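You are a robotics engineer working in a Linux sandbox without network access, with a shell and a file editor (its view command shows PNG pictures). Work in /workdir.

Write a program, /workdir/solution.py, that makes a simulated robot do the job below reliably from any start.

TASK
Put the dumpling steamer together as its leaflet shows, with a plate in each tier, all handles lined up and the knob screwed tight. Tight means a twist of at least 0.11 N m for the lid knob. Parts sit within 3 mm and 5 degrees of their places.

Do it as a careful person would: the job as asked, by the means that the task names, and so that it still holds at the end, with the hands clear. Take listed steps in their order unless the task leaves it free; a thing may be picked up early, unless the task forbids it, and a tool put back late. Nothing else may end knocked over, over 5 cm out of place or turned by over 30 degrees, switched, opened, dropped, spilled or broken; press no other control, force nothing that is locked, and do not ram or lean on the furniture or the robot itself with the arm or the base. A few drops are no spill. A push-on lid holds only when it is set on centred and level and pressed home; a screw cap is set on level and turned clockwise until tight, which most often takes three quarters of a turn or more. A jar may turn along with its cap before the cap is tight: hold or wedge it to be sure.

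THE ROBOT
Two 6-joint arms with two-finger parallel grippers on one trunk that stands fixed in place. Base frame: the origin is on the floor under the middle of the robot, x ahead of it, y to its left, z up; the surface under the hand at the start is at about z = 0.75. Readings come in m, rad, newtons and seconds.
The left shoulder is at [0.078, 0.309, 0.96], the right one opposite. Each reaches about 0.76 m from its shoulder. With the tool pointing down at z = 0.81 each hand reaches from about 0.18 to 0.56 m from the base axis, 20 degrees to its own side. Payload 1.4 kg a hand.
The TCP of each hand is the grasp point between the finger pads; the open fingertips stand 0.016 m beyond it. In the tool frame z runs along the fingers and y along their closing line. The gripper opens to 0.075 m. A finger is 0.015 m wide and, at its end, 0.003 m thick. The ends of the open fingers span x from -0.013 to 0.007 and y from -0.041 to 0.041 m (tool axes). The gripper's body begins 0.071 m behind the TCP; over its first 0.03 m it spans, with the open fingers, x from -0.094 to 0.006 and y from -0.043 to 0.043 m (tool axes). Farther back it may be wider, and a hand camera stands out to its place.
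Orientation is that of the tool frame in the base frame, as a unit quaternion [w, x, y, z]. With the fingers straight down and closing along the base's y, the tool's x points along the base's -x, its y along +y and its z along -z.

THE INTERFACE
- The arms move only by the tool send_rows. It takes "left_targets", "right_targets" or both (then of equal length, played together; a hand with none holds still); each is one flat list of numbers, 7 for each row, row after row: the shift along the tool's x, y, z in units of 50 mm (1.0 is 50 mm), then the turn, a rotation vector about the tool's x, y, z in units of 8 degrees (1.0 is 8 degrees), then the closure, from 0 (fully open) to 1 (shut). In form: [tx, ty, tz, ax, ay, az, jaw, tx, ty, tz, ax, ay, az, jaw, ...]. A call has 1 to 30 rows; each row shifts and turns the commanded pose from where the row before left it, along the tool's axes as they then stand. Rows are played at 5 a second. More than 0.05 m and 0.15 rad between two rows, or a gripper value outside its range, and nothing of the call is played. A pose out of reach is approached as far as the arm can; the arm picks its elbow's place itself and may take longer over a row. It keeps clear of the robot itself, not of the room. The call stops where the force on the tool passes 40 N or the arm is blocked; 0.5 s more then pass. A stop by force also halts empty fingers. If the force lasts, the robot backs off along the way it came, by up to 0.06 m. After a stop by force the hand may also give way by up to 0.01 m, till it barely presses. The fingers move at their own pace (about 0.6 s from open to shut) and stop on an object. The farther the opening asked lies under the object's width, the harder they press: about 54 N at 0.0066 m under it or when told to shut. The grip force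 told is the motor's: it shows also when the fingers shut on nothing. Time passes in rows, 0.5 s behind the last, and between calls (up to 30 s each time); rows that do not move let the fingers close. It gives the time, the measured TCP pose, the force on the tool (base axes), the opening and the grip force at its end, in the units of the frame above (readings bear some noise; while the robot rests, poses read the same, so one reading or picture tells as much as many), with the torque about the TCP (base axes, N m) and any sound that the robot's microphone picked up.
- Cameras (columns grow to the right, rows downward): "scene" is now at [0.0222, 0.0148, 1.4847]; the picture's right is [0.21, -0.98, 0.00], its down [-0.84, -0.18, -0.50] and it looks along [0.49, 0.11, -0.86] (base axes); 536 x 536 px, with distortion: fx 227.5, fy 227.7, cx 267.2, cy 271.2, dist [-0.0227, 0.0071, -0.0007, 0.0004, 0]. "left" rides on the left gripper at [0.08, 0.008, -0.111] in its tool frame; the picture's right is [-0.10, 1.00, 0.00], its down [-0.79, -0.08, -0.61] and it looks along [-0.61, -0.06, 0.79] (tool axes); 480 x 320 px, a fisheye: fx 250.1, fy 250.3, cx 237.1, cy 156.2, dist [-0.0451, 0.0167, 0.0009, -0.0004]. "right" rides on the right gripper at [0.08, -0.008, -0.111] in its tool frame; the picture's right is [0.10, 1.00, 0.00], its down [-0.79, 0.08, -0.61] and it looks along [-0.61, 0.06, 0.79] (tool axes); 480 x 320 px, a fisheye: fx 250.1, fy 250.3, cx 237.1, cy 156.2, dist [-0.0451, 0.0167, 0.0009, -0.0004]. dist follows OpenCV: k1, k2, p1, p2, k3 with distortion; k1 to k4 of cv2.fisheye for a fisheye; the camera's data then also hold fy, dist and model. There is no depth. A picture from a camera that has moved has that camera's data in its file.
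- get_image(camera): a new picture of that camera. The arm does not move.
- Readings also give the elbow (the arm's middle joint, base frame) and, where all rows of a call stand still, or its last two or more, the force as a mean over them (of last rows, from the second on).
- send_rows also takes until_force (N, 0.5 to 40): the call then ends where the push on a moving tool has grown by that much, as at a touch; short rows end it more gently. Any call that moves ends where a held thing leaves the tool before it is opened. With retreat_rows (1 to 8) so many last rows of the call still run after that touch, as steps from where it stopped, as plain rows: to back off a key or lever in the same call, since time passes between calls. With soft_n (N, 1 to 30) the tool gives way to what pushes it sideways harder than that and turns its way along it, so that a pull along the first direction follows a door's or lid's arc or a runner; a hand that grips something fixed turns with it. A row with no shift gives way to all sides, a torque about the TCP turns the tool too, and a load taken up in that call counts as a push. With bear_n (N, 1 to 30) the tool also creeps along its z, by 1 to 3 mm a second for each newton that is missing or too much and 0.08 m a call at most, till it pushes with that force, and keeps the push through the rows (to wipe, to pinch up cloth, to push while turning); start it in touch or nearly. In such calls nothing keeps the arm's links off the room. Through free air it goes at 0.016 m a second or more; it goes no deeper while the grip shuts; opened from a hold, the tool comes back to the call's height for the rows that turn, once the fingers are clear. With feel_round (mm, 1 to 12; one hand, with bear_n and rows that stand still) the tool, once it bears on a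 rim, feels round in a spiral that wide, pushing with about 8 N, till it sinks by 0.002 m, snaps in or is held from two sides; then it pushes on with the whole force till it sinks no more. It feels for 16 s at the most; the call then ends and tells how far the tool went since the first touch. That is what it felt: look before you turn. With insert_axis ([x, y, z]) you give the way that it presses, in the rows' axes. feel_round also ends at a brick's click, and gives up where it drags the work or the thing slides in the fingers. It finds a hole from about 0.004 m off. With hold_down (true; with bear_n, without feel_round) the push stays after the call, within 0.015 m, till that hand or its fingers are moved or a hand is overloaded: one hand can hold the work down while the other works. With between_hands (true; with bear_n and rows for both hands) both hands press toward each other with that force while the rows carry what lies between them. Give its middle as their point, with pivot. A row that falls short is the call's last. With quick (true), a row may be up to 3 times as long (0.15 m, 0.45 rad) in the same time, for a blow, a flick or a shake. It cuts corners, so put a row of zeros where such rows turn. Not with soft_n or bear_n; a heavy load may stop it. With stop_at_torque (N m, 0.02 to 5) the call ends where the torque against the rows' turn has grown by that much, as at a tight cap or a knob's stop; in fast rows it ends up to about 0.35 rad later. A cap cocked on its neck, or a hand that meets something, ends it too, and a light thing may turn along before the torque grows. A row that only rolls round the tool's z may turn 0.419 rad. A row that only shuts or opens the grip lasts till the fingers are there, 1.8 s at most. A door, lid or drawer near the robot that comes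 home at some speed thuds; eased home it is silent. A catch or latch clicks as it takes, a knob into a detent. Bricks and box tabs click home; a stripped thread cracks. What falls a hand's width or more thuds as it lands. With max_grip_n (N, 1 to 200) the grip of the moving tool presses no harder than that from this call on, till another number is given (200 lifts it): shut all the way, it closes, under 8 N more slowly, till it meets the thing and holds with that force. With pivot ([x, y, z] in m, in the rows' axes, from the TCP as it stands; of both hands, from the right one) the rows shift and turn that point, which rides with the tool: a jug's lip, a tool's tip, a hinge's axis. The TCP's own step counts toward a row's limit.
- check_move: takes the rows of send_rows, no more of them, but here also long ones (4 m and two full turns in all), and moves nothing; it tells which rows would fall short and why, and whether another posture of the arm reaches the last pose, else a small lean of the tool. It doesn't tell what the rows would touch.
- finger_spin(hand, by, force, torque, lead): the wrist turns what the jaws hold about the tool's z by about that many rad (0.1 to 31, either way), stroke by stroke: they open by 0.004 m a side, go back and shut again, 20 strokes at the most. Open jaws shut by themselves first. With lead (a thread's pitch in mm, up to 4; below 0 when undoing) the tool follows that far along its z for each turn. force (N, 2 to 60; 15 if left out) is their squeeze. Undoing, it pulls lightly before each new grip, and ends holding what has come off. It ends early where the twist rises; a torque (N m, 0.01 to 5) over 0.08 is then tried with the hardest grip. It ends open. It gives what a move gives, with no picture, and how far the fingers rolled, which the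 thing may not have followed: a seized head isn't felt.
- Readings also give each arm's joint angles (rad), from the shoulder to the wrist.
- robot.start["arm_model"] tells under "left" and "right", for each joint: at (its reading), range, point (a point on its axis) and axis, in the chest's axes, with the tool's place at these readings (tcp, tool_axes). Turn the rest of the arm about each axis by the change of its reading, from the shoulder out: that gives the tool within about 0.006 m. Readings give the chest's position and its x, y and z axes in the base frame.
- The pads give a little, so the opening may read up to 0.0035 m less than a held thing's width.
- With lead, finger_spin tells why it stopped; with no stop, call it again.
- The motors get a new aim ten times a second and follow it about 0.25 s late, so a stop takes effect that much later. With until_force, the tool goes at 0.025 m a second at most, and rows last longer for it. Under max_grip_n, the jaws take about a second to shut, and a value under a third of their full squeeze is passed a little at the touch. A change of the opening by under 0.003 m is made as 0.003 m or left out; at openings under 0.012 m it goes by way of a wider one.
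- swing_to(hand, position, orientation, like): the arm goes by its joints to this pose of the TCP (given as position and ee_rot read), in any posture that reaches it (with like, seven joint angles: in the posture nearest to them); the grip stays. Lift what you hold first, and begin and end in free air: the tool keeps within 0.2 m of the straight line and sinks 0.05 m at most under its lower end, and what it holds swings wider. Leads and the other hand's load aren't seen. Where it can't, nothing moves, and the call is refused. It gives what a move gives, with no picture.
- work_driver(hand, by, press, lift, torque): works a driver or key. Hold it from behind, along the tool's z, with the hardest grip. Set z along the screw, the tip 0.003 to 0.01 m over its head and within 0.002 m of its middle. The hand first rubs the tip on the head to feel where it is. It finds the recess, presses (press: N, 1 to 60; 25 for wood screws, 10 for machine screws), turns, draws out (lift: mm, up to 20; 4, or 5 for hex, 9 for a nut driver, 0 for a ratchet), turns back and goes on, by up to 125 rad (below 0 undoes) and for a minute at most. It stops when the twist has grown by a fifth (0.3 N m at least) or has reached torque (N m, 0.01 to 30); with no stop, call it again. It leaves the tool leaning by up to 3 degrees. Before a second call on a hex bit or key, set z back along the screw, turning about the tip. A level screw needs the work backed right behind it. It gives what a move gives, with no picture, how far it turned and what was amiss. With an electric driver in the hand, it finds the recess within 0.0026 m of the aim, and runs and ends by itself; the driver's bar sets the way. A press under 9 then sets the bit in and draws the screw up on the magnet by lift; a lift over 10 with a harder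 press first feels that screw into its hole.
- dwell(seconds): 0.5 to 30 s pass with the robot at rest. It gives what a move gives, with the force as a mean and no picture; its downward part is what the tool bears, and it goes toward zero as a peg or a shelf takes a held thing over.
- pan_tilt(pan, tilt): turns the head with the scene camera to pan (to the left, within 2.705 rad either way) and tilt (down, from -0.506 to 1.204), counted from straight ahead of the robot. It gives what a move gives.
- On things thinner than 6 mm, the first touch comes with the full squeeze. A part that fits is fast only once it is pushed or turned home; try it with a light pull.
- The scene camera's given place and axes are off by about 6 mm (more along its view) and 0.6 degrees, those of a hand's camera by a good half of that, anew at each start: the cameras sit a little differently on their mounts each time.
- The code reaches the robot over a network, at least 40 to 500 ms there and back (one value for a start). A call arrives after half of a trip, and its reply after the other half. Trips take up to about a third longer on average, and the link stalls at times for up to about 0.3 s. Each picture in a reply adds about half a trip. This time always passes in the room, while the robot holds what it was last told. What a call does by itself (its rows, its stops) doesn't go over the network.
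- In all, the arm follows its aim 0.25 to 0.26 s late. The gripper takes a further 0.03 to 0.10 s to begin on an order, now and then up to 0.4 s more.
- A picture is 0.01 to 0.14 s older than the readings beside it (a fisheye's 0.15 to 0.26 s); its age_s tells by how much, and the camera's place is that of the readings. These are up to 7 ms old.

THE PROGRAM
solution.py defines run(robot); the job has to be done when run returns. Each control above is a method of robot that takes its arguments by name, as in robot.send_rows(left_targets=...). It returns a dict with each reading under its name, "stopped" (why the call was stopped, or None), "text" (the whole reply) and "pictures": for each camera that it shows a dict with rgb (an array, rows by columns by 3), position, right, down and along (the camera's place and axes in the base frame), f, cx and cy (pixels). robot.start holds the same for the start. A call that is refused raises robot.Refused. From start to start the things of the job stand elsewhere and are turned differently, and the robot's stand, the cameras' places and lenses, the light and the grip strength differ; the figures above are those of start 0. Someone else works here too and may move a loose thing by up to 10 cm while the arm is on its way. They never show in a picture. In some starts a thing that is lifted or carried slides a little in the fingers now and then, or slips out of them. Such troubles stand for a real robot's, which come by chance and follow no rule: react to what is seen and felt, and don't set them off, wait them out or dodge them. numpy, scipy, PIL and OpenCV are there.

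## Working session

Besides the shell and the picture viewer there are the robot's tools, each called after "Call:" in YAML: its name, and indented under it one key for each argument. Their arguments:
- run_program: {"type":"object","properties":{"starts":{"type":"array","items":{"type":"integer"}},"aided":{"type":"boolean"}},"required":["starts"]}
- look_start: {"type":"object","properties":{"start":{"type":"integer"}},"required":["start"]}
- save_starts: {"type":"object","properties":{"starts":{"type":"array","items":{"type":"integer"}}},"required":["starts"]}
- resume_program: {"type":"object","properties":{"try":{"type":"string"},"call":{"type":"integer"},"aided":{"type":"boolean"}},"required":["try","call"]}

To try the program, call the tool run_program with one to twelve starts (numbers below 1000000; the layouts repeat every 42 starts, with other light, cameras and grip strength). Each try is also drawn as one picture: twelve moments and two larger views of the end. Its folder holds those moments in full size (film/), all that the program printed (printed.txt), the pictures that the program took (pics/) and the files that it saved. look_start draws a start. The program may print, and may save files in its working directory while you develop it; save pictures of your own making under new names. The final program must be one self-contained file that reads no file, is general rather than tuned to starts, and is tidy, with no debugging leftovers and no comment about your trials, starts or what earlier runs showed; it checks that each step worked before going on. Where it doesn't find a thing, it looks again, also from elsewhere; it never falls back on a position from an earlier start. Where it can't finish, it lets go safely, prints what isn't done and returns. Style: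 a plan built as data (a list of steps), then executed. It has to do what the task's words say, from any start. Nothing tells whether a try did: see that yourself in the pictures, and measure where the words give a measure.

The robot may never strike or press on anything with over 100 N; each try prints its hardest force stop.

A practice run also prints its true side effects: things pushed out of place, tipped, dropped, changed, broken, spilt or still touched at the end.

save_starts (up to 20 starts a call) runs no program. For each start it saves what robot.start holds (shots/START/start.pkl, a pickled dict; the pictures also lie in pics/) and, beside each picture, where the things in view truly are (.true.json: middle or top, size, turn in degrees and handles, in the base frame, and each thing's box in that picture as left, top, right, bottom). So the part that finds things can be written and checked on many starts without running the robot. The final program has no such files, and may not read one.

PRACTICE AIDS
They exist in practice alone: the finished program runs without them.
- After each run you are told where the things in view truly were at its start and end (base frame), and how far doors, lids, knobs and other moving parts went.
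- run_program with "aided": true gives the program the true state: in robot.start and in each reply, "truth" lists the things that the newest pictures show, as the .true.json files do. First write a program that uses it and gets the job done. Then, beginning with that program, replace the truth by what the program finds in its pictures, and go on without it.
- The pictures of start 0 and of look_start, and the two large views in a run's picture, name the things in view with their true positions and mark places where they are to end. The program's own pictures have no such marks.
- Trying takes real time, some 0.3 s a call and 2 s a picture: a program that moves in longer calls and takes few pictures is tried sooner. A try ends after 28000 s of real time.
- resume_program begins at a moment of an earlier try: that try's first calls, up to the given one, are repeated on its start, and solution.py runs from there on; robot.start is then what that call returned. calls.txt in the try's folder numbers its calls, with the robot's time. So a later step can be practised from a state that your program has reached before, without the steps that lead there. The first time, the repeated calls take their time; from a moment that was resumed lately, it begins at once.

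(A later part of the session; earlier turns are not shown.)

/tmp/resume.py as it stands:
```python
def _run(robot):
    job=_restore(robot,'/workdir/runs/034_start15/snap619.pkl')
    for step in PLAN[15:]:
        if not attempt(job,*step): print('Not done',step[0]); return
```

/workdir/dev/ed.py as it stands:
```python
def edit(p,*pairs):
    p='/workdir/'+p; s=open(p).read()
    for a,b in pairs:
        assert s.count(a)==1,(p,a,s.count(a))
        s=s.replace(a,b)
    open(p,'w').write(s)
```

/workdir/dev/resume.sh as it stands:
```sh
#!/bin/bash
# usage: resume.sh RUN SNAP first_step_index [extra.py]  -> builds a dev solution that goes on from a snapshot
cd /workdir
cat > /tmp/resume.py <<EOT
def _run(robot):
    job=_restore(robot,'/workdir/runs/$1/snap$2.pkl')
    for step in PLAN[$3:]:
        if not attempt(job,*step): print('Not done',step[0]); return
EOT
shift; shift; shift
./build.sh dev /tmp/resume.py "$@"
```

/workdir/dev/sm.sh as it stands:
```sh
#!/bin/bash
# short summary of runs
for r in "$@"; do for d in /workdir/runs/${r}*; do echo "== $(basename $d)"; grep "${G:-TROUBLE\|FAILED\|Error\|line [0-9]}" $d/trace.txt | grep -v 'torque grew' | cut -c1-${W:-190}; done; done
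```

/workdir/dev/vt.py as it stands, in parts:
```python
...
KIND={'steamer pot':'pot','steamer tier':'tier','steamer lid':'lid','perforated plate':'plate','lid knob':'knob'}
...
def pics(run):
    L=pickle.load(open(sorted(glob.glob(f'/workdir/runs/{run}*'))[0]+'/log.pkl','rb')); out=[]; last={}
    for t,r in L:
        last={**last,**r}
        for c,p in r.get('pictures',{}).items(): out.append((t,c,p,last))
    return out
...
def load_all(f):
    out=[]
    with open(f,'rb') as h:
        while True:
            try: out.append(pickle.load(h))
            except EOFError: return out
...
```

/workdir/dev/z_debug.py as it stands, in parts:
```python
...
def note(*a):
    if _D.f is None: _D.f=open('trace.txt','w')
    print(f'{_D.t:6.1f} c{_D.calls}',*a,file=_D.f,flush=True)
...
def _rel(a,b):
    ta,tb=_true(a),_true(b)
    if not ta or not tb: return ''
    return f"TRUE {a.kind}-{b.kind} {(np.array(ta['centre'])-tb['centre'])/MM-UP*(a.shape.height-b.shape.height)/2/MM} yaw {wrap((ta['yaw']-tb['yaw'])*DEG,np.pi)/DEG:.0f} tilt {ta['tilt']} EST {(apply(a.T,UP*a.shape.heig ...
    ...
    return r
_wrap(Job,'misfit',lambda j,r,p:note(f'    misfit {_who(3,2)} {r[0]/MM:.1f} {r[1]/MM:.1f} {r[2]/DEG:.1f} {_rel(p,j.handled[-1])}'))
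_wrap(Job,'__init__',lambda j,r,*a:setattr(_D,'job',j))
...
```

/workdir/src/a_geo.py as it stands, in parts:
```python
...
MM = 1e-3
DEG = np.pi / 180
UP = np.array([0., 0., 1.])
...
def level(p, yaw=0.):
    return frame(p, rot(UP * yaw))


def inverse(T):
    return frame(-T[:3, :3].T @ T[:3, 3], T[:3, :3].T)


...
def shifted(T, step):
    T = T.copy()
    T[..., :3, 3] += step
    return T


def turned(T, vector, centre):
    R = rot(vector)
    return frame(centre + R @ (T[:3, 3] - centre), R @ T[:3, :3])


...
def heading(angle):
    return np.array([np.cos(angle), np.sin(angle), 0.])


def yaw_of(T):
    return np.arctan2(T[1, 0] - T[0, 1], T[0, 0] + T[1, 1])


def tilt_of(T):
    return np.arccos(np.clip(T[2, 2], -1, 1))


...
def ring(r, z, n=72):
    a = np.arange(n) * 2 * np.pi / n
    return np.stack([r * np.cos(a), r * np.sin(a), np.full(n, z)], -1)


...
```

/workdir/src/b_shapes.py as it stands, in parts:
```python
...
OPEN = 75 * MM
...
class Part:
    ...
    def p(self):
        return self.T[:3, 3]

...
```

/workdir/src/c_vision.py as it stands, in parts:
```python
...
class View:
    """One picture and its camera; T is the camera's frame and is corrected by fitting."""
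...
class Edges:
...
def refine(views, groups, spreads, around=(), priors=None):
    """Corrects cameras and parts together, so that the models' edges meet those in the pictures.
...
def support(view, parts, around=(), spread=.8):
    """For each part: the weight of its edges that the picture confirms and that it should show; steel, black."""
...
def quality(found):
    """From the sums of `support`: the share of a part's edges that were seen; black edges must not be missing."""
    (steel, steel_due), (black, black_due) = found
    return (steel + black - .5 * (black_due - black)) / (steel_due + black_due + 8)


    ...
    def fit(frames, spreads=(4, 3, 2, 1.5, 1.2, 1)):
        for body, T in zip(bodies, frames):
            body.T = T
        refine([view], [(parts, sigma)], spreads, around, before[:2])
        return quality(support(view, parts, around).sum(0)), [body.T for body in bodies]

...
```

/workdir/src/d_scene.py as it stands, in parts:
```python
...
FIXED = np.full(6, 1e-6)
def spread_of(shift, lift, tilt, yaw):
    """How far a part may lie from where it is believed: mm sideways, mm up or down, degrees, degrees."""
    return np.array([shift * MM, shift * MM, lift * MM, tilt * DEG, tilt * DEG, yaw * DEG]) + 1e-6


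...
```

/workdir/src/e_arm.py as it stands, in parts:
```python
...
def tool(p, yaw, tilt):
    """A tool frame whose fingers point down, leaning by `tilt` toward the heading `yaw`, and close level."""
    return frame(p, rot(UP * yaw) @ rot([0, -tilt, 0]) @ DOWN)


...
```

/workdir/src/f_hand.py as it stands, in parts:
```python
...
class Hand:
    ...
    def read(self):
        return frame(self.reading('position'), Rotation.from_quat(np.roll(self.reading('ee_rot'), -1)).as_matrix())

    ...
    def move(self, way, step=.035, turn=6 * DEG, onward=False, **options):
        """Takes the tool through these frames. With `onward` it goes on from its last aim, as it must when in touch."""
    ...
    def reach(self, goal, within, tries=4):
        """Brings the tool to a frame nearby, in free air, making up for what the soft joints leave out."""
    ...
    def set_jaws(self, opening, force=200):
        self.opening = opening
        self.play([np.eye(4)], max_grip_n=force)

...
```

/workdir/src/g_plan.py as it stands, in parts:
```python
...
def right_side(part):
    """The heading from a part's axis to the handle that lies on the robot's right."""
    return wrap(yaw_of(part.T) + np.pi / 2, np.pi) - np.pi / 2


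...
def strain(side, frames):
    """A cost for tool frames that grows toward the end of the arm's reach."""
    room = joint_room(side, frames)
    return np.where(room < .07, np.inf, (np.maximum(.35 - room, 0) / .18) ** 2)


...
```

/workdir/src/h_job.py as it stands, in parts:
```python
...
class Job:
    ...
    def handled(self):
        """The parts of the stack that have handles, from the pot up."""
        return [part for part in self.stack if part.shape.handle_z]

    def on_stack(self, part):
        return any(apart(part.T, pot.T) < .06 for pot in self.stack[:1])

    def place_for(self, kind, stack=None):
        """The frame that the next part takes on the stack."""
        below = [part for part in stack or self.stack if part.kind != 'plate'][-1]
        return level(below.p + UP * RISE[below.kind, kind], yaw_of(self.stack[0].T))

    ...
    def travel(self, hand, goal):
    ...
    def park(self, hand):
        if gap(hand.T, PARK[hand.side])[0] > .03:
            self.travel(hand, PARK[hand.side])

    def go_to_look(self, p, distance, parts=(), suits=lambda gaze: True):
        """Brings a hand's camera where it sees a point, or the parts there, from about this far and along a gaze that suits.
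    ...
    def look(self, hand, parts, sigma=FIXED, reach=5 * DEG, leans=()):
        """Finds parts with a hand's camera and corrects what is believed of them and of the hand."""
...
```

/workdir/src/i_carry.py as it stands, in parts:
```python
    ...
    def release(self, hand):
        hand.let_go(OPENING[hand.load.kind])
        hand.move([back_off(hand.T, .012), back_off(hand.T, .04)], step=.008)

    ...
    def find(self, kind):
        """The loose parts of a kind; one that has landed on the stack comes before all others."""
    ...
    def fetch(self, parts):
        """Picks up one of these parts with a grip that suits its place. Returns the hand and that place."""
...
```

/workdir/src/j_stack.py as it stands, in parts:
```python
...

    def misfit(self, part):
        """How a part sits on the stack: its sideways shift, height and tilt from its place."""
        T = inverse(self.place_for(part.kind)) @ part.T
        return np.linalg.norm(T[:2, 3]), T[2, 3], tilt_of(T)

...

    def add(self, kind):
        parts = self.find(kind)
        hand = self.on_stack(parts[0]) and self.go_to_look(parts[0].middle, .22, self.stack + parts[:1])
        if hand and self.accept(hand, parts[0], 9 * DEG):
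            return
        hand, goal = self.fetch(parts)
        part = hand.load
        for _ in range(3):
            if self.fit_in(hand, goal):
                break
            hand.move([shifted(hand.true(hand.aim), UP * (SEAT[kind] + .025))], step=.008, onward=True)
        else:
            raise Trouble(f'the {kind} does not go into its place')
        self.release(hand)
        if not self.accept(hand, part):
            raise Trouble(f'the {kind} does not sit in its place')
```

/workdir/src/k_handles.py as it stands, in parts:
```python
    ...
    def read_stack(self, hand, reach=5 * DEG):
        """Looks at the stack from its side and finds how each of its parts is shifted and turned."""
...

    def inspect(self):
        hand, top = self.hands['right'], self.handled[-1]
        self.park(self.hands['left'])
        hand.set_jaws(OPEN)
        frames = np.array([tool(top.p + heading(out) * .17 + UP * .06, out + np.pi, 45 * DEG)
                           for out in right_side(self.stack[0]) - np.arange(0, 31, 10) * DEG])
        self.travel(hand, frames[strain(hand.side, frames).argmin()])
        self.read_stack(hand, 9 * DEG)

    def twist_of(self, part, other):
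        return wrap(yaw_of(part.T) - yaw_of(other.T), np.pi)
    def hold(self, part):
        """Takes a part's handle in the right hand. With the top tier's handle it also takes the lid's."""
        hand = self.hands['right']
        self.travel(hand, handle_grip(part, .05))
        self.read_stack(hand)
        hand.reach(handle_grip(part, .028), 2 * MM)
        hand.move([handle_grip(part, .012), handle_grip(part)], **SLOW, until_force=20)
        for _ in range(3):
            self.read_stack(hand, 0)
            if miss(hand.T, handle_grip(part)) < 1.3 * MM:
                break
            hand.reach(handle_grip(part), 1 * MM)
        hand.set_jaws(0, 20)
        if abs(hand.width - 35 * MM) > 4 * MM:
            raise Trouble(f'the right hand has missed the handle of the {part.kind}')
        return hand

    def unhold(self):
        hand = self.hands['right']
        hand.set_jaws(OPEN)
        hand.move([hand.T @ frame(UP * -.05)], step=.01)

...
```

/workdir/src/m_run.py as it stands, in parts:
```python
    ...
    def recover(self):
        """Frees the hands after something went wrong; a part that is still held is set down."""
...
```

```bash
cd /workdir && cat > dev/y2.py <<'EOF'
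# seat check by rival hypotheses, offline
exec(open('/workdir/dev/vt.py').read())
import os,time
RISE={('pot','tier'):60*MM,('tier','tier'):42*MM,('tier','lid'):42*MM}
WHO=sys.argv[2] if len(sys.argv)>2 else 'look<read_stack<inspect'
for d in sorted(glob.glob('/workdir/runs/'+sys.argv[1]+'*')):
    cases=load_all(d+'/cases.pkl'); P={n:p for n,c,p in load_all(d+'/pics.pkl')}
    seen=set()
    for c in cases:
        if not c['who'].startswith(WHO): continue
        n=len(c['parts'])
        if (n in seen and 'accept' not in WHO) or c['parts'][-1][0] not in('tier','lid'): continue
        seen.add(n)
        v=View(P[c['pic']]); v.T=c['T2']; v.pivot=c['pivot']; v.sigma=c['vsigma']; v.open=np.unpackbits(c['open'])[:v.open.size].reshape(v.open.shape).astype(v.open.dtype)
        parts=[Part(*x) for x in c['parts']]; around=[Part(*x) for x in c['around']]
        *stack,part=parts
        below=[p for p in stack if p.kind!='plate'][-1]
        goal=level(below.p+UP*RISE[below.kind,part.kind],yaw_of(part.T))
        v.sigma=spread_of(12,12,4,4)
        cam=v.T; qs=[]; t0=time.time()
        for T in [goal]+[shifted(turned(goal,np.cross(out,UP)*4.1*DEG,goal[:3,3]),4*MM*out+5*MM*UP) for out in ring(1,0,8)]:
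            v.T,part.T=cam,T
            refine([v],[(stack,FIXED),([part],spread_of(1.5,.3,.2,4))],(4,3,2,1.5,1,1),around)
            s=support(v,[p for p in stack if p.kind!='plate'][-1:]+[part],around)
            qs.append(quality(s.sum(0)))
        t=[t for t in c['truth'] if KIND.get(t['name'])==part.kind]; t=min(t,key=lambda t:np.linalg.norm(t['centre']-part.middle))
        print(os.path.basename(d),c['pic'],n,part.kind,np.round(np.array(qs)*100).astype(int),'margin %.0f'%(100*(qs[0]-max(qs[1:]))),'true tilt',t['tilt'],'%.1fs'%(time.time()-t0))
EOF
python dev/y2.py 037; python dev/y2.py 037 'look<accept'
```

```text
037_start18 18 2 tier [56 35 52 53 48 31 36 41 40] margin 3 true tilt 0 0.4s
037_start18 39 4 tier [58 36 49 54 52 35 38 44 36] margin 5 true tilt 0 0.7s
037_start18 58 6 tier [55 32 44 48 48 30 31 40 31] margin 7 true tilt 0 1.0s
037_start18 76 8 lid [35 20 34 32 31 24 16 17 17] margin 0 true tilt 0 1.3s
037_start22 18 2 tier [58 39 54 50 48 40 33 39 37] margin 4 true tilt 0 0.4s
037_start29 19 2 tier [61 39 53 53 51 34 40 46 45] margin 8 true tilt 0 0.4s
037_start29 40 4 tier [49 34 46 44 40 25 33 33 29] margin 3 true tilt 0 0.7s
037_start29 59 6 tier [55 34 47 48 42 28 31 35 31] margin 7 true tilt 0 1.0s
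037_start29 77 8 lid [43 26 37 33 32 25 17 17 19] margin 6 true tilt 0 1.3s
037_start32 21 2 tier [54 31 45 48 47 30 32 36 36] margin 6 true tilt 0 0.4s
037_start32 41 4 tier [53 34 49 51 46 29 30 36 33] margin 2 true tilt 0 0.7s
037_start32 61 6 tier [52 26 43 43 44 25 32 35 35] margin 9 true tilt 0 1.0s
037_start32 80 8 lid [38 28 33 37 36 25 21 21 22] margin 0 true tilt 0 1.3s
037_start36 19 2 tier [64 41 55 54 50 33 34 44 39] margin 8 true tilt 0 0.4s
037_start36 36 4 tier [60 42 54 56 52 39 36 40 35] margin 4 true tilt 0 0.7s
037_start36 58 6 tier [62 39 55 54 47 35 38 39 36] margin 7 true tilt 0 1.0s
037_start36 90 8 lid [49 35 50 47 46 37 26 25 28] margin -1 true tilt 0 1.3s
037_start7 17 2 tier [57 38 52 53 50 43 28 40 42] margin 3 true tilt 0 0.4s
037_start7 34 4 tier [57 39 53 57 51 41 28 40 39] margin 0 true tilt 0 0.7s
037_start7 54 6 tier [53 33 47 49 43 30 28 36 34] margin 4 true tilt 0 1.0s
037_start7 74 8 lid [43 20 34 34 30 24 20 21 25] margin 9 true tilt 0 1.3s
037_start18 17 2 tier [60 39 58 53 59 59 38 35 37] margin 1 true tilt 0 0.5s
037_start18 36 4 tier [50 35 39 49 50 48 38 34 33] margin -0 true tilt 0 0.8s
037_start18 38 4 tier [57 34 30 32 47 48 45 48 32] margin 9 true tilt 0 0.7s
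037_start18 57 6 tier [55 21 26 26 34 33 38 35 34] margin 17 true tilt 0 1.1s
037_start18 75 8 lid [54 63 59 60 57 41 45 65 66] margin -12 true tilt 0 1.3s
037_start22 17 2 tier [71 37 44 44 42 62 66 39 37] margin 5 true tilt 0 0.5s
037_start22 38 4 tier [59 32 48 52 48 47 35 33 27] margin 8 true tilt 0 0.8s
037_start22 40 4 tier [62 48 54 54 54 59 60 57 46] margin 2 true tilt 0 0.8s
037_start22 47 4 tier [59 32 51 48 48 46 39 34 31] margin 8 true tilt 0 0.8s
037_start22 49 4 tier [60 40 50 53 54 53 56 30 29] margin 4 true tilt 0 0.8s
037_start22 56 4 tier [58 33 51 48 46 41 35 33 30] margin 7 true tilt 0 0.8s
037_start22 58 4 tier [54 37 42 50 53 54 59 38 30] margin -5 true tilt 0 0.8s
037_start22 66 4 tier [56 32 50 49 45 46 35 32 30] margin 6 true tilt 0 0.8s
037_start22 68 4 tier [55 41 46 50 51 56 59 43 38] margin -5 true tilt 0 0.8s
037_start22 75 4 tier [58 31 34 49 45 44 32 33 27] margin 9 true tilt 0 0.8s
037_start29 18 2 tier [61 39 64 65 65 64 39 41 39] margin -3 true tilt 0 0.5s
037_start29 37 4 tier [53 35 48 45 44 43 43 37 34] margin 4 true tilt 0 0.7s
037_start29 39 4 tier [61 43 41 46 50 53 57 44 40] margin 4 true tilt 0 0.7s
037_start29 58 6 tier [53 34 34 39 49 47 35 32 34] margin 4 true tilt 0 1.0s
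037_start29 76 8 lid [52 14 27 30 56 56 37 26 23] margin -4 true tilt 0 1.3s
037_start32 20 2 tier [69 48 47 48 60 70 66 67 55] margin -1 true tilt 0 0.5s
037_start32 40 4 tier [52 37 42 48 48 43 34 37 36] margin 4 true tilt 0 0.8s
037_start32 60 6 tier [56 34 28 33 43 41 35 31 32] margin 13 true tilt 0 1.1s
037_start32 79 8 lid [55 33 29 25 32 57 46 35 34] margin -2 true tilt 0 1.3s
037_start36 16 2 tier [57 62 68 69 67 49 44 46 58] margin -13 true tilt 0 0.5s
037_start36 18 2 tier [69 58 57 55 58 60 63 61 61] margin 6 true tilt 0 0.5s
037_start36 35 4 tier [61 39 39 51 50 42 42 42 40] margin 10 true tilt 0 0.7s
037_start36 57 6 tier [63 40 36 41 50 45 39 38 37] margin 13 true tilt 0 1.0s
037_start36 89 8 lid [61 62 49 58 61 60 41 28 32] margin -0 true tilt 0 1.3s
037_start7 16 2 tier [67 43 53 51 54 60 64 61 56] margin 3 true tilt 0 0.5s
037_start7 33 4 tier [51 38 53 54 46 38 32 33 35] margin -3 true tilt 0 0.8s
037_start7 53 6 tier [55 33 32 49 44 40 33 36 29] margin 6 true tilt 0 1.1s
037_start7 73 8 lid [55 54 36 31 63 73 64 28 49] margin -18 true tilt 0 1.3s
```

```bash
cd /workdir && ls runs/037_start22/snap* runs/037_start29/snap* | tr '\n' ' '; grep -n "STEP\|DONE" runs/037_start29/trace.txt | cut -c1-80 | tail -14; cat > dev/e_mis.py <<'EOF'
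def _bad(self,hand,goal,angle):
    off=5.5*MM*heading(angle)
    at=lambda up: shifted(goal,off+up*UP)@hand.grip
    self.travel(hand,at(.045)); self.look(hand,self.stack,reach=9*DEG)
    for _ in range(3): hand.reach(at(.018),1*MM); self.look(hand,self.stack)
    hand.move([at(.010)],step=2.5*MM)
    self.release(hand)
def _add(self,kind):
    for angle in np.arange(0,360,60)*DEG:
        try:
            parts=self.find(kind); hand,goal=self.fetch(parts); part=hand.load
            _bad(self,hand,goal,angle)
            part.T=goal
            def sample_top(): self.look(hand,self.stack+[part],reach=9*DEG)
            try: sample_top()
            except Trouble: pass
            note('SAMPLE',angle/DEG,_rel(part,self.handled[-1]))
            self.stack.append(part); self.loose.remove(part); keep=[p.T for p in self.stack]
            try:
                hand=self.hands['right']; self.park(self.hands['left']); hand.set_jaws(OPEN); top=part
                frames=np.array([tool(top.p+heading(out)*.17+UP*.06,out+np.pi,45*DEG) for out in right_side(self.stack[0])-np.arange(0,31,10)*DEG])
                self.travel(hand,frames[strain(hand.side,frames).argmin()])
                def sample_side(): self.look(hand,self.stack,reach=9*DEG)
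                sample_side()
            except Trouble: pass
            self.stack.pop(); self.loose.append(part)
        except Trouble: self.recover()
    raise SystemExit
Job.add=_add
PLAN=[(s[0],_add,*s[2:]) if len(s)>2 else s for s in PLAN]
_r2=_run
def _run(robot):
    try: _r2(robot)
    except SystemExit: pass
EOF
dev/resume.sh 037_start22 131 5 dev/e_mis.py; cat build.sh
```

```text
runs/037_start22/snap131.pkl runs/037_start22/snap14.pkl runs/037_start22/snap21.pkl runs/037_start22/snap271.pkl runs/037_start22/snap274.pkl runs/037_start22/snap45.pkl runs/037_start22/snap49.pkl runs/037_start29/snap137.pkl runs/037_start29/snap14.pkl runs/037_start29/snap167.pkl runs/037_start29/snap171.pkl runs/037_start29/snap21.pkl runs/037_start29/snap261.pkl runs/037_start29/snap287.pkl runs/037_start29/snap291.pkl runs/037_start29/snap402.pkl runs/037_start29/snap433.pkl runs/037_start29/snap437.pkl runs/037_start29/snap47.pkl runs/037_start29/snap51.pkl runs/037_start29/snap603.pkl runs/037_start29/snap720.pkl runs/037_start29/snap726.pkl 450: 474.2 c287 DONE third tier
451: 474.2 c287 STEP line up its handles
459: 486.4 c291 DONE line up its handles
460: 486.4 c291 STEP plate in the third tier
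606: 661.0 c402 DONE plate in the third tier
607: 661.0 c402 STEP lid
653: 712.7 c433 DONE lid
654: 712.7 c433 STEP line up its handles
662: 723.4 c437 DONE line up its handles
663: 723.4 c437 STEP knob on the stud
940: 977.5 c603 DONE knob on the stud
941: 977.5 c603 STEP screw the knob tight
1139:1207.2 c720 STEP hands clear
1146:1222.7 c726 DONE hands clear
2188 solution.py
#!/bin/bash
# usage: build.sh [dev [extra files]]
cd /workdir; cat src/[a-z]_*.py > solution.py
if [ "$1" = dev ]; then shift; cat dev/z_debug.py "$@" >> solution.py; fi
python -c "import ast;ast.parse(open('/workdir/solution.py').read())" && python -m pyflakes solution.py 2>/dev/null | head; wc -l solution.py
```

Call:
resume_program:
  try: "037_start22"
  call: 131
  aided: true

```text
start 22: the program ran to its end; ended at 531 s after 195 calls; force stops 0; side effects: none; picture: runs/038_start22/film.png
truly, at the start (base frame, m): steamer pot middle [0.525, 0.068, 0.785], turned -90.0 degrees; steamer tier middle [0.44, 0.31, 0.784], turned -64.0 degrees; perforated plate middle [0.401, -0.137, 0.77], turned -121.0 degrees; steamer tier middle [0.61, 0.304, 0.784], turned -64.0 degrees; perforated plate middle [0.589, -0.163, 0.77], turned -94.0 degrees; steamer tier middle [0.447, 0.5, 0.784], turned -64.0 degrees; perforated plate middle [0.405, -0.378, 0.77], turned -111.0 degrees; steamer lid middle [0.617, 0.494, 0.78], turned -64.0 degrees; lid knob middle [0.585, -0.338, 0.77], turned 89.0 degrees; plate board middle [0.502, -0.24, 0.754], turned -94.0 degrees; tier board middle [0.529, 0.402, 0.754], turned -92.0 degrees
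truly, at the end (base frame, m): steamer pot middle [0.527, 0.071, 0.785], turned -89.0 degrees; steamer tier middle [0.527, 0.07, 0.883], turned -88.0 degrees; perforated plate middle [0.401, -0.137, 0.77], turned -121.0 degrees; steamer tier middle [0.61, 0.304, 0.784], turned -64.0 degrees; perforated plate middle [0.526, 0.071, 0.836], turned -94.0 degrees; steamer tier middle [0.526, 0.072, 0.836], turned -88.0 degrees; perforated plate middle [0.405, -0.378, 0.77], turned -111.0 degrees; steamer lid middle [0.617, 0.494, 0.78], turned -64.0 degrees; lid knob middle [0.585, -0.338, 0.77], turned 89.0 degrees; plate board middle [0.502, -0.24, 0.754], turned -94.0 degrees; steamer leaflet middle [0.908, 0.055, 0.883], turned -91.0 degrees
time 530.6 calls 326 pics 69 cpu 46
```

```bash
cd /workdir && G='SAMPLE\|TROUBLE\|PLAN\|sample_' W=210 dev/sm.sh 038
```

```text
== 038_start22
 226.3 c133 PLAN tier left final True cost 0.2 from [442.0 310.0 754.0] to [522.0  62.0 852.0] tilt 25 yaw -44 -> -70
 262.9 c160   pic11 look<sample_top<attempt q 0.30 (373+39) moved 6.0 1.8 tier err [-9.6 -6.8 -4.0] yaw -0.5 tilt 0.0/6 [0.9s]
 262.9 c160 SAMPLE 0.0 TRUE tier-tier [ 2.0  0.0 46.0] yaw 0 tilt 6 EST [-0.0  0.0 42.0] yaw 0.2 tilt 0.0
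 274.8 c164   pic12 look<sample_side<attempt q 0.44 (268+74) moved 4.6 0.9 tier err [-9.6 -6.8 -4.0] yaw -0.5 tilt 0.0/6 [0.8s]
 280.0 c166 PLAN tier left final True cost 0.2 from [529.0  64.0 853.0] to [522.0  62.0 852.0] tilt 25 yaw -72 -> -70
 313.3 c191   pic22 look<sample_top<attempt q 0.33 (372+38) moved 9.6 5.4 tier err [ -7.6 -10.8  -5.0] yaw -1.5 tilt 0.0/8 [0.8s]
 313.3 c191 SAMPLE 59.99999999999999 TRUE tier-tier [ 2.0  3.0 47.0] yaw 0 tilt 8 EST [-0.0 -0.0 42.0] yaw 0.2 tilt 0.0
 324.5 c195   pic23 look<sample_side<attempt q 0.44 (266+74) moved 7.2 2.3 tier err [ -7.6 -10.8  -5.0] yaw -1.5 tilt 0.0/8 [0.7s]
 329.6 c197 PLAN tier left final True cost 0.2 from [527.0  66.0 853.0] to [528.0  65.0 852.0] tilt 24 yaw -71 -> -70
 365.3 c224   pic33 look<sample_top<attempt q 0.29 (376+38) moved 3.1 0.7 tier err [ 3.2 -6.1 -5.0] yaw -1.0 tilt 0.0/8 [0.9s]
 365.3 c224 SAMPLE 119.99999999999999 TRUE tier-tier [-2.0  1.0 47.0] yaw 1 tilt 8 EST [ 0.0  0.0 42.0] yaw 0.2 tilt 0.0
 376.8 c228   pic34 look<sample_side<attempt q 0.42 (269+80) moved 8.1 2.0 tier err [ 3.2 -6.1 -5.0] yaw -1.0 tilt 0.0/8 [0.8s]
 382.0 c230 PLAN tier left final True cost 0.2 from [528.0  65.0 852.0] to [528.0  65.0 852.0] tilt 25 yaw -70 -> -70
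 414.3 c254   pic44 look<sample_top<attempt q 0.27 (382+43) moved 2.2 2.5 tier err [ 3.2 -1.1 -5.0] yaw -1.0 tilt 0.0/10 [0.9s]
 414.3 c254 SAMPLE 180.0 TRUE tier-tier [-2.0 -4.0 47.0] yaw 1 tilt 10 EST [-0.0  0.0 42.0] yaw 0.2 tilt 0.0
 425.8 c258   pic45 look<sample_side<attempt q 0.41 (270+78) moved 6.3 1.6 tier err [ 3.2 -1.1 -5.0] yaw -1.0 tilt 0.0/10 [0.8s]
 431.0 c260 PLAN tier left final True cost 0.2 from [528.0  61.0 852.0] to [528.0  65.0 852.0] tilt 27 yaw -64 -> -70
 467.7 c289   pic56 look<sample_top<attempt q 0.27 (376+41) moved 4.2 0.8 tier err [ 3.2 -4.1 -5.0] yaw -2.0 tilt 0.0/9 [0.9s]
 467.7 c289 SAMPLE 239.99999999999997 TRUE tier-tier [-2.0 -2.0 47.0] yaw 0 tilt 9 EST [-0.0 -0.0 42.0] yaw 0.2 tilt 0.0
 479.1 c293   pic57 look<sample_side<attempt q 0.42 (269+76) moved 1.2 0.6 tier err [ 3.2 -4.1 -5.0] yaw -2.0 tilt 0.0/9 [0.8s]
 484.3 c295 PLAN tier left final True cost 0.3 from [528.0  63.0 852.0] to [528.0  65.0 852.0] tilt 26 yaw -65 -> -70
 519.1 c322   pic68 look<sample_top<attempt q 0.29 (360+42) moved 6.5 1.1 tier err [ 1.2 -5.1 -5.0] yaw -2.0 tilt 0.0/7 [0.9s]
 519.1 c322 SAMPLE 300.0 TRUE tier-tier [ 1.0 -2.0 47.0] yaw 0 tilt 7 EST [-0.0  0.0 42.0] yaw 0.2 tilt 0.0
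 530.6 c326   pic69 look<sample_side<attempt q 0.43 (268+76) moved 1.6 1.4 tier err [ 1.2 -5.1 -5.0] yaw -2.0 tilt 0.0/7 [0.8s]
```

```bash
cd /workdir && cat > dev/y3.py <<'EOF'
# seat check by rival hypotheses, offline
exec(open('/workdir/dev/vt.py').read())
import os,time
RISE={('pot','tier'):60*MM,('tier','tier'):42*MM,('tier','lid'):42*MM,('tier','plate'):13*MM}
WHO=sys.argv[2]
for d in sorted(glob.glob('/workdir/runs/'+sys.argv[1]+'*')):
    cases=load_all(d+'/cases.pkl'); P={n:p for n,c,p in load_all(d+'/pics.pkl')}
    for c in cases:
        if not c['who'].startswith(WHO): continue
        n=len(c['parts'])
        v=View(P[c['pic']]); v.T=c['T2']; v.pivot=c['pivot']; v.sigma=c['vsigma']; v.open=np.unpackbits(c['open'])[:v.open.size].reshape(v.open.shape).astype(v.open.dtype)
        parts=[Part(*x) for x in c['parts']]; around=[Part(*x) for x in c['around']]
        *stack,part=parts
        below=[p for p in stack if p.kind!='plate'][-1]
        goal=level(below.p+UP*RISE[below.kind,part.kind],yaw_of(part.T))
        cam=v.T; qs=[]; t0=time.time()
        for T in [goal]+[shifted(turned(goal,lean,goal[:3,3]),5*MM*UP) for lean in ring(8*DEG,0,6)]:
            v.T,part.T=cam,T
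            refine([v],[(stack,FIXED),([part],spread_of(3,3,3,4))],(4,3,2,1.5,1,1),around)
            s=support(v,stack+[part],around)
            D=inverse(goal)@part.T
            qs.append((quality(s.sum(0)),tilt_of(D)/DEG,D[2,3]/MM,np.linalg.norm(D[:2,3])/MM,quality(s[-1])))
        t=[t for t in c['truth'] if KIND.get(t['name'])==part.kind]; t=min(t,key=lambda t:np.linalg.norm(t['centre']-part.middle))
        f=lambda x:'q %.2f tilt %4.1f h %4.1f s %3.1f own %.2f'%x
        print(os.path.basename(d)[4:],n,part.kind,f(qs[0]),'|',f(max(qs)),'TRUE',t['tilt'])
EOF
python dev/y3.py 038 'look<sample_top'; python dev/y3.py 038 'look<sample_side'; python dev/y3.py 037 'look<accept'
```

```text
start22 4 tier q 0.45 tilt  4.2 h  1.7 s 1.9 own 0.57 | q 0.47 tilt  6.4 h  2.4 s 1.5 own 0.59 TRUE 6
start22 4 tier q 0.45 tilt  2.8 h  0.7 s 1.2 own 0.60 | q 0.45 tilt  2.8 h  0.7 s 1.2 own 0.60 TRUE 8
start22 4 tier q 0.32 tilt  3.7 h  5.0 s 5.5 own 0.26 | q 0.52 tilt  8.8 h  8.7 s 7.4 own 0.53 TRUE 8
start22 4 tier q 0.30 tilt  1.7 h  4.5 s 1.0 own 0.15 | q 0.39 tilt  8.9 h  9.5 s 1.3 own 0.28 TRUE 10
start22 4 tier q 0.28 tilt  4.3 h  4.0 s 0.7 own 0.26 | q 0.44 tilt  9.8 h  7.0 s 1.0 own 0.55 TRUE 9
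start22 4 tier q 0.48 tilt  3.8 h  3.2 s 2.3 own 0.56 | q 0.52 tilt  5.0 h  3.8 s 2.3 own 0.63 TRUE 7
start22 4 tier q 0.46 tilt  1.2 h  1.1 s 2.1 own 0.22 | q 0.58 tilt  6.3 h  4.8 s 4.2 own 0.52 TRUE 6
start22 4 tier q 0.48 tilt  3.5 h -6.7 s 1.6 own 0.21 | q 0.64 tilt  8.4 h  7.1 s 3.6 own 0.53 TRUE 8
start22 4 tier q 0.49 tilt  2.4 h  0.5 s 3.0 own 0.31 | q 0.59 tilt  9.0 h  6.1 s 3.9 own 0.52 TRUE 8
start22 4 tier q 0.45 tilt  2.5 h  1.7 s 0.8 own 0.21 | q 0.55 tilt  6.9 h  8.0 s 0.8 own 0.47 TRUE 10
start22 4 tier q 0.47 tilt  2.6 h  1.6 s 2.2 own 0.21 | q 0.58 tilt  6.3 h  5.6 s 3.2 own 0.50 TRUE 9
start22 4 tier q 0.48 tilt  2.2 h  1.9 s 1.4 own 0.26 | q 0.58 tilt  6.2 h  5.0 s 2.6 own 0.54 TRUE 7
start18 2 tier q 0.63 tilt  0.1 h  1.9 s 0.6 own 0.61 | q 0.63 tilt  0.1 h  1.9 s 0.6 own 0.61 TRUE 0
start18 3 plate q 0.69 tilt  0.6 h  0.4 s 3.2 own 0.72 | q 0.69 tilt  0.6 h  0.4 s 3.2 own 0.72 TRUE 0
start18 4 tier q 0.55 tilt  1.5 h  3.8 s 4.4 own 0.57 | q 0.55 tilt  1.5 h  3.8 s 4.4 own 0.57 TRUE 0
start18 4 tier q 0.61 tilt  1.5 h  0.4 s 0.8 own 0.62 | q 0.61 tilt  1.5 h  0.4 s 0.8 own 0.62 TRUE 0
start18 5 plate q 0.65 tilt  0.8 h  0.2 s 2.8 own 0.61 | q 0.65 tilt  0.8 h  0.2 s 2.8 own 0.61 TRUE 0
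start18 6 tier q 0.50 tilt  0.9 h  0.6 s 1.3 own 0.61 | q 0.50 tilt  0.9 h  0.6 s 1.3 own 0.61 TRUE 0
start18 7 plate q 0.43 tilt  1.9 h -1.2 s 0.4 own 0.55 | q 0.43 tilt  1.9 h -1.2 s 0.4 own 0.55 TRUE 0
start18 8 lid q 0.57 tilt  1.9 h -2.9 s 1.8 own 0.65 | q 0.57 tilt  3.3 h -1.3 s 1.4 own 0.66 TRUE 0
start22 2 tier q 0.72 tilt  0.6 h -0.4 s 0.9 own 0.72 | q 0.72 tilt  0.6 h -0.4 s 0.9 own 0.72 TRUE 0
start22 3 plate q 0.63 tilt  0.6 h  0.5 s 2.8 own 0.70 | q 0.63 tilt  0.6 h  0.5 s 2.8 own 0.70 TRUE 0
start22 4 tier q 0.57 tilt  1.1 h  6.1 s 4.6 own 0.68 | q 0.57 tilt  1.1 h  6.1 s 4.6 own 0.68 TRUE 0
start22 4 tier q 0.59 tilt  0.4 h  0.6 s 1.5 own 0.61 | q 0.59 tilt  0.4 h  0.6 s 1.5 own 0.61 TRUE 0
start22 4 tier q 0.59 tilt  1.5 h  6.3 s 4.2 own 0.67 | q 0.59 tilt  1.5 h  6.3 s 4.2 own 0.67 TRUE 0
start22 4 tier q 0.55 tilt  0.4 h -1.7 s 1.8 own 0.56 | q 0.55 tilt  0.4 h -1.7 s 1.8 own 0.56 TRUE 0
start22 4 tier q 0.60 tilt  1.3 h  5.6 s 4.1 own 0.68 | q 0.60 tilt  1.3 h  5.6 s 4.1 own 0.68 TRUE 0
start22 4 tier q 0.58 tilt  1.5 h -0.5 s 1.6 own 0.57 | q 0.58 tilt  1.5 h -0.5 s 1.6 own 0.57 TRUE 0
start22 4 tier q 0.59 tilt  1.4 h  5.8 s 4.1 own 0.66 | q 0.59 tilt  1.4 h  5.8 s 4.1 own 0.66 TRUE 0
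start22 4 tier q 0.58 tilt  1.6 h -0.4 s 1.4 own 0.57 | q 0.58 tilt  1.6 h -0.4 s 1.4 own 0.57 TRUE 0
start22 4 tier q 0.59 tilt  1.4 h  5.7 s 4.1 own 0.67 | q 0.59 tilt  1.4 h  5.7 s 4.1 own 0.67 TRUE 0
start29 2 tier q 0.67 tilt  0.8 h  3.1 s 0.4 own 0.68 | q 0.67 tilt  0.8 h  3.1 s 0.4 own 0.68 TRUE 0
start29 3 plate q 0.51 tilt  4.1 h  0.8 s 4.0 own 0.31 | q 0.53 tilt  7.3 h  3.6 s 0.3 own 0.34 TRUE 0
start29 4 tier q 0.53 tilt  0.2 h  3.2 s 1.9 own 0.63 | q 0.53 tilt  0.2 h  3.2 s 1.9 own 0.63 TRUE 0
start29 4 tier q 0.57 tilt  0.6 h -0.4 s 1.9 own 0.60 | q 0.57 tilt  0.6 h -0.4 s 1.9 own 0.60 TRUE 0
start29 5 plate q 0.65 tilt  0.8 h -0.4 s 2.5 own 0.65 | q 0.65 tilt  0.8 h -0.4 s 2.5 own 0.65 TRUE 0
start29 6 tier q 0.50 tilt  0.8 h -2.2 s 5.2 own 0.61 | q 0.50 tilt  0.8 h -2.2 s 5.2 own 0.61 TRUE 0
start29 7 plate q 0.63 tilt  1.1 h  0.3 s 2.5 own 0.70 | q 0.63 tilt  1.1 h  0.3 s 2.5 own 0.70 TRUE 0
start29 8 lid q 0.50 tilt  0.9 h -1.9 s 1.2 own 0.64 | q 0.53 tilt  2.2 h -0.7 s 0.7 own 0.64 TRUE 0
start32 2 tier q 0.74 tilt  1.1 h  1.4 s 1.1 own 0.73 | q 0.74 tilt  1.1 h  1.4 s 1.1 own 0.73 TRUE 0
start32 3 plate q 0.65 tilt  0.3 h  0.2 s 2.0 own 0.67 | q 0.65 tilt  0.3 h  0.2 s 2.0 own 0.67 TRUE 0
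start32 3 plate q 0.50 tilt  3.1 h  1.3 s 2.8 own 0.41 | q 0.50 tilt  3.1 h  1.3 s 2.8 own 0.41 TRUE 0
start32 4 tier q 0.51 tilt  1.6 h  1.3 s 2.4 own 0.57 | q 0.51 tilt  1.6 h  1.3 s 2.4 own 0.57 TRUE 0
start32 5 plate q 0.63 tilt  0.7 h  0.2 s 3.0 own 0.70 | q 0.63 tilt  0.7 h  0.2 s 3.0 own 0.70 TRUE 0
start32 6 tier q 0.58 tilt  0.2 h -0.8 s 2.0 own 0.64 | q 0.58 tilt  0.2 h -0.8 s 2.0 own 0.64 TRUE 0
start32 7 plate q 0.62 tilt  0.9 h  0.6 s 3.2 own 0.74 | q 0.62 tilt  0.9 h  0.6 s 3.2 own 0.74 TRUE 0
start32 8 lid q 0.52 tilt  2.2 h -0.6 s 1.9 own 0.60 | q 0.56 tilt  3.0 h -0.1 s 1.8 own 0.60 TRUE 0
start36 2 tier q 0.63 tilt  1.2 h  1.4 s 1.2 own 0.61 | q 0.63 tilt  1.2 h  1.4 s 1.2 own 0.61 TRUE 0
start36 2 tier q 0.69 tilt  0.9 h -1.0 s 0.8 own 0.63 | q 0.69 tilt  0.9 h -1.0 s 0.8 own 0.63 TRUE 0
start36 3 plate q 0.70 tilt  0.3 h -0.1 s 0.6 own 0.73 | q 0.70 tilt  0.3 h -0.1 s 0.6 own 0.73 TRUE 0
start36 4 tier q 0.67 tilt  0.5 h  0.0 s 1.5 own 0.72 | q 0.67 tilt  0.5 h  0.0 s 1.5 own 0.72 TRUE 0
start36 5 plate q 0.53 tilt  0.3 h -0.5 s 1.4 own 0.56 | q 0.53 tilt  0.3 h -0.5 s 1.4 own 0.56 TRUE 0
start36 6 tier q 0.66 tilt  1.2 h  1.2 s 2.4 own 0.69 | q 0.66 tilt  1.2 h  1.2 s 2.4 own 0.69 TRUE 0
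start36 7 plate q 0.63 tilt  0.0 h  0.4 s 2.2 own 0.72 | q 0.63 tilt  0.0 h  0.4 s 2.2 own 0.72 TRUE 0
start36 8 lid q 0.60 tilt  0.8 h -2.9 s 2.5 own 0.70 | q 0.60 tilt  0.8 h -2.9 s 2.5 own 0.70 TRUE 0
start7 2 tier q 0.67 tilt  0.4 h -0.0 s 1.4 own 0.71 | q 0.67 tilt  0.4 h -0.0 s 1.4 own 0.71 TRUE 0
start7 3 plate q 0.63 tilt  1.0 h  0.4 s 1.3 own 0.68 | q 0.63 tilt  1.0 h  0.4 s 1.3 own 0.68 TRUE 0
start7 4 tier q 0.61 tilt  1.3 h  0.1 s 1.8 own 0.57 | q 0.61 tilt  1.3 h  0.1 s 1.8 own 0.57 TRUE 0
start7 5 plate q 0.56 tilt  0.8 h  0.6 s 1.1 own 0.67 | q 0.56 tilt  0.8 h  0.6 s 1.1 own 0.67 TRUE 0
start7 6 tier q 0.56 tilt  0.6 h -0.9 s 3.4 own 0.68 | q 0.56 tilt  0.6 h -0.9 s 3.4 own 0.68 TRUE 0
start7 7 plate q 0.62 tilt  0.1 h  0.0 s 0.9 own 0.64 | q 0.62 tilt  0.1 h  0.0 s 0.9 own 0.64 TRUE 0
start7 8 lid q 0.57 tilt  0.9 h -2.2 s 0.4 own 0.73 | q 0.63 tilt  2.9 h -0.3 s 0.3 own 0.74 TRUE 0
```

```bash
cd /workdir && python dev/y3.py 03[137] 'look<read_stack<inspect' | grep -v "^start.* 2 tier" | awk '{print}' | sort -k17,17nr | awk '{ if ($3=="lid" || NR<12) print }' | cut -c1-130 | head -44
```

```text
start16 4 tier q 0.57 tilt  0.3 h  0.6 s 0.7 own 0.55 | q 0.57 tilt  0.3 h  0.6 s 0.7 own 0.55 TRUE 0
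start16 6 tier q 0.55 tilt  0.1 h  0.7 s 1.1 own 0.54 | q 0.55 tilt  0.1 h  0.7 s 1.1 own 0.54 TRUE 0
start24 4 tier q 0.60 tilt  0.5 h  0.9 s 1.4 own 0.53 | q 0.60 tilt  1.2 h  2.0 s 0.9 own 0.54 TRUE 0
start6 4 tier q 0.63 tilt  0.7 h  1.2 s 1.5 own 0.57 | q 0.63 tilt  0.7 h  1.2 s 1.5 own 0.57 TRUE 0
start6 6 tier q 0.62 tilt  1.2 h  1.6 s 1.9 own 0.56 | q 0.63 tilt  1.4 h  2.7 s 1.6 own 0.56 TRUE 0
start6 8 lid q 0.56 tilt  1.6 h  1.1 s 1.1 own 0.33 | q 0.56 tilt  1.6 h  1.1 s 1.1 own 0.33 TRUE 0Traceback (most recent call last):
  File "/workdir/dev/y3.py", line 15, in <module>
    goal=level(below.p+UP*RISE[below.kind,part.kind],yaw_of(part.T))
                          ~~~~^^^^^^^^^^^^^^^^^^^^^^
KeyError: ('lid', 'knob')
```

```bash
cd /workdir && sed -i "s/        n=len(c\['parts'\])$/        n=len(c['parts'])\n        if c['parts'][-1][0]=='knob' or (len(sys.argv)>3 and c['parts'][-1][0]!=sys.argv[3]): continue/" dev/y3.py && python dev/y3.py 03[137] 'look<read_stack<inspect' lid | cut -c1-130
```

```text
start6 8 lid q 0.56 tilt  1.6 h  1.1 s 1.1 own 0.33 | q 0.56 tilt  1.6 h  1.1 s 1.1 own 0.33 TRUE 0
start9 8 lid q 0.52 tilt  1.0 h -0.6 s 0.9 own 0.30 | q 0.52 tilt  1.0 h -0.6 s 0.9 own 0.30 TRUE 0
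start16 8 lid q 0.50 tilt  0.4 h  0.8 s 0.9 own 0.27 | q 0.50 tilt  0.4 h  0.8 s 0.9 own 0.27 TRUE 0
start24 8 lid q 0.50 tilt  0.7 h  0.3 s 0.4 own 0.39 | q 0.50 tilt  0.7 h  0.3 s 0.4 own 0.39 TRUE 0
start18 8 lid q 0.56 tilt  0.6 h  0.0 s 0.6 own 0.26 | q 0.57 tilt  2.1 h  3.0 s 0.5 own 0.29 TRUE 0
start18 8 lid q 0.57 tilt  0.3 h  0.1 s 1.2 own 0.38 | q 0.57 tilt  0.3 h  0.1 s 1.2 own 0.38 TRUE 0
start29 8 lid q 0.49 tilt  0.8 h  1.9 s 0.8 own 0.43 | q 0.50 tilt  1.6 h  3.1 s 1.6 own 0.44 TRUE 0
start32 8 lid q 0.47 tilt  0.5 h  1.1 s 2.3 own 0.31 | q 0.48 tilt  2.4 h  3.8 s 0.7 own 0.28 TRUE 0
start36 8 lid q 0.54 tilt  1.8 h  2.3 s 0.5 own 0.32 | q 0.55 tilt  3.9 h  3.6 s 0.2 own 0.38 TRUE 0
start7 8 lid q 0.48 tilt  0.7 h  1.0 s 0.4 own 0.36 | q 0.48 tilt  0.7 h  1.0 s 0.4 own 0.36 TRUE 0
```

```bash
cd /workdir && cat > /tmp/p.py <<'EOF'
exec(open('dev/ed.py').read())
s=open('src/j_stack.py').read()
i=s.index('    def misfit(self, part):'); j=s.index('    def add(self, kind):')
s=s[:i]+'''    def accept(self, hand, part):
        """Looks whether a part sits in its place or rides aslant on the rim. If it sits, it counts to the stack."""
        if part.kind != 'plate':
            hand = self.go_beside(part)
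        view = self.look(hand, self.stack + [part], reach=9 * DEG)
        camera, place, fits = view.T, level(self.place_for(part.kind)[:3, 3], yaw_of(part.T)), []
        for T in [place, part.T] + [shifted(turned(place, lean, place[:3, 3]), UP * 5 * MM) for lean in ring(8 * DEG, 0, 6)]:
            view.T, part.T = camera, T
            refine([view], [(self.stack, FIXED), ([part], spread_of(3, 3, 3, 4))], (4, 3, 2, 1.5, 1, 1))
            found = support(view, self.stack + [part])
            fits.append((quality(found.sum(0)) + .03 * (T is place), quality(found[-1]), part.T))
        _, seen, part.T = max(fits, key=lambda fit: fit[0])
        if seen < .2 or self.misfit(part) > (1.8 if part.kind == 'plate' else 1):
            return False
        part.T = level(place[:3, 3], yaw_of(part.T))
        self.loose.remove(part)
        self.stack.append(part)
        return True

    def misfit(self, part):
        """How far a part lies from its place on the stack; above 1 it is more than play and the cameras' errors explain."""
        T = inverse(self.place_for(part.kind)) @ part.T
        return max(np.linalg.norm(T[:3, 3]) / (7 * MM), tilt_of(T) / (4.5 * DEG))

'''+s[j:]
open('src/j_stack.py','w').write(s)
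edit('src/j_stack.py',('''        hand = self.on_stack(parts[0]) and self.go_to_look(parts[0].middle, .22, self.stack + parts[:1])
        if hand and self.accept(hand, parts[0], 9 * DEG):
            return
''','''        if self.on_stack(parts[0]) and self.accept(parts[0]):
            return
'''),('if not self.accept(hand, part):','if not self.accept(part, hand):'),
('def accept(self, hand, part):','def accept(self, part, hand=None):'),
('''        if part.kind != 'plate':
            hand = self.go_beside(part)
''','''        hand = self.go_beside(part) if part.kind != 'plate' else hand or self.go_to_look(part.middle, .22, self.stack + [part])
        if not hand:
            return False
'''))
edit('src/k_handles.py',('''    def inspect(self):
        hand, top = self.hands['right'], self.handled[-1]
''','''    def go_beside(self, top):
        """Brings the right hand where its camera sees the stack from the side, up to this part."""
        hand = self.hands['right']
'''),('''        self.read_stack(hand, 9 * DEG)

    def twist_of''','''        return hand

    def inspect(self):
        self.read_stack(self.go_beside(self.handled[-1]), 9 * DEG)

    def twist_of'''))
edit('dev/z_debug.py',("{r[0]/MM:.1f} {r[1]/MM:.1f} {r[2]/DEG:.1f} {_rel(p,j.handled[-1])}","{r:.2f} {_rel(p,j.handled[-1])}"))
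EOF
python /tmp/p.py; cat dev/x6.py; grep -n "" runs/037_start32/trace.txt | sed -n '/STEP knob within/,/DONE knob within/p' | cut -c1-200 | head -40
```

```text
exec(open('/workdir/dev/vt.py').read())
exec(''.join(open(f).read() for f in sorted(glob.glob('/workdir/src/*.py'))))
import time
for n in map(int,sys.argv[1:]):
    class R: start=pickle.load(open(f'/workdir/shots/{n}/start.pkl','rb'))
    j=Job(R); tr=json.load(open(f'/workdir/shots/{n}/pics/000_scene.true.json')); tr=tr['things'] if isinstance(tr,dict) else tr
    parts=true_parts(tr); j.stack=[p for p in parts if p.kind=='pot']; j.loose=[p for p in parts if p.kind!='pot']
    y=j.stack[0].p[1]; Room.wall=-.443 if y>.135 else -.493 if y>.08 else -.543
    j.on_table=[apply(p.T,ring(.06,0,8))[:,:2] for p in parts if p.kind!='knob']; j.scene=View(R.start['pictures']['scene'])
    for s,h in j.hands.items():
        h.readings[s+'_position']=PARK[s][:3,3]; h.readings[s+'_ee_rot']=np.roll(Rotation.from_matrix(PARK[s][:3,:3]).as_quat(),1)
    ks=[p for p in j.loose if p.kind=='knob']
    if not ks: print(n,'knob not in truth'); continue
    knob=ks[0]; pl=knob_places(j.scene,j.others(knob)); rank=[i for i,p in enumerate(pl) if apart(p.T,knob.T)<.025]
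    if knob.tilt>170: knob.T=resting('knob',knob.p,0,[0,np.pi,0])
    got=[]; j.travel=lambda h,T: got.append(T); gazes=[]
    def suits(gaze):
        before_table = (knob.middle + .04 * gaze)[0] > min(.2, knob.middle[0] - .01)
        return before_table and -.87 < gaze[2] < -.45 and all(gaze @ other < .85 for other in gazes)
    ds=[]
    while len(gazes)<3 and (h:=j.go_to_look(knob.middle,.19,[knob],suits)):
        e=knob.middle-(got[-1]@h.mount)[:3,3]; gazes.append(unit(e)); ds.append(round(np.linalg.norm(e),2))
    fin=list(j.stack)
    for kind in KIT[1:-1]: fin.append(Part(kind,j.place_for(kind,fin)))
    d=apart(knob.T,fin[0].T); s=f'{n} knob {knob.p[:2]} d {d:.2f} tilt {knob.tilt} rank {rank} of {len(pl)} views {np.array(ds)}'
    if d<.22:
        c=[w.cost for w in j.to_stack(knob,fin)]; s+=f' direct {np.array(c)}'
        if not c or c[0]>3.5:
            t=time.time(); w=j.relays(knob,fin); s+=f' relays {[(round(float(c),1),x.side,x.goal[:2,3]) for c,x in sorted(w,key=lambda a:a[0])[:1]]} {time.time()-t:.0f}s'
    print(s,flush=True)
28:  21.7 c14 STEP knob within reach
29:  26.5 c15 left travel<park n1 to [ 173  555 1021] off [2.5 5.4 1.5] 0.3 F [-2.8 -5.5 -4.6] Tz -0.06 
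30:  28.9 c16 right travel<park n1 to [ 241 -329 1000] off [0.9 1.1 0.4] 0.5 F [ 0.4  1.6 -1.6] Tz -0.01 
31:  28.9 c17 SURVEY stack 1 pot err [-1.3  0.0 -0.0] yaw 0.2 tilt 0.0/0
32:  28.9 c17     [531 594 754] lid err [ 3.4  9.5 -3.3] yaw 0.2 tilt 3.1/6
33:  28.9 c17     [ 439 -293  755] plate err [-1.1  0.1 -2.7] yaw 0.0 tilt 0.8/0
34:  28.9 c17     [475 -93 754] plate err [-0.4 -1.0 -3.1] yaw 0.0 tilt 0.9/0
35:  28.9 c17     [ 285 -102  754] plate err [ 0.3 -1.2 -3.2] yaw 0.0 tilt 0.2/0
36:  28.9 c17     [293 595 756] tier err [ 0.0  7.9 -2.2] yaw 0.2 tilt 1.6/0
37:  28.9 c17     [315 344 754] tier err [ 0.5  4.2 -4.2] yaw 0.1 tilt 0.5/0
38:  28.9 c17     [488 345 754] tier err [ 3.3  4.6 -4.0] yaw 0.3 tilt 0.8/0
39:  28.9 c17     [570 105 754] knob err [-6.0 -0.0  4.0] yaw 0.0 tilt 0.0/0
40:  37.3 c19 left travel<go_to_look n3 to [547 110 836] off [-1.2 -2.7  0.3] 0.1 F [-2.0  0.6  0.3] Tz -0.02 
41:  37.3 c20   pic8 POSES 76 12 53 -2 -6 24 40 33 40 29 22 -6 26 49 51 8 0 19 26 4 21 21 16 -2 26 53 knob err [-1.2 -1.2  2.4] yaw 0.0 tilt 0.0/0
42:  37.3 c20 DONE knob within reach
```

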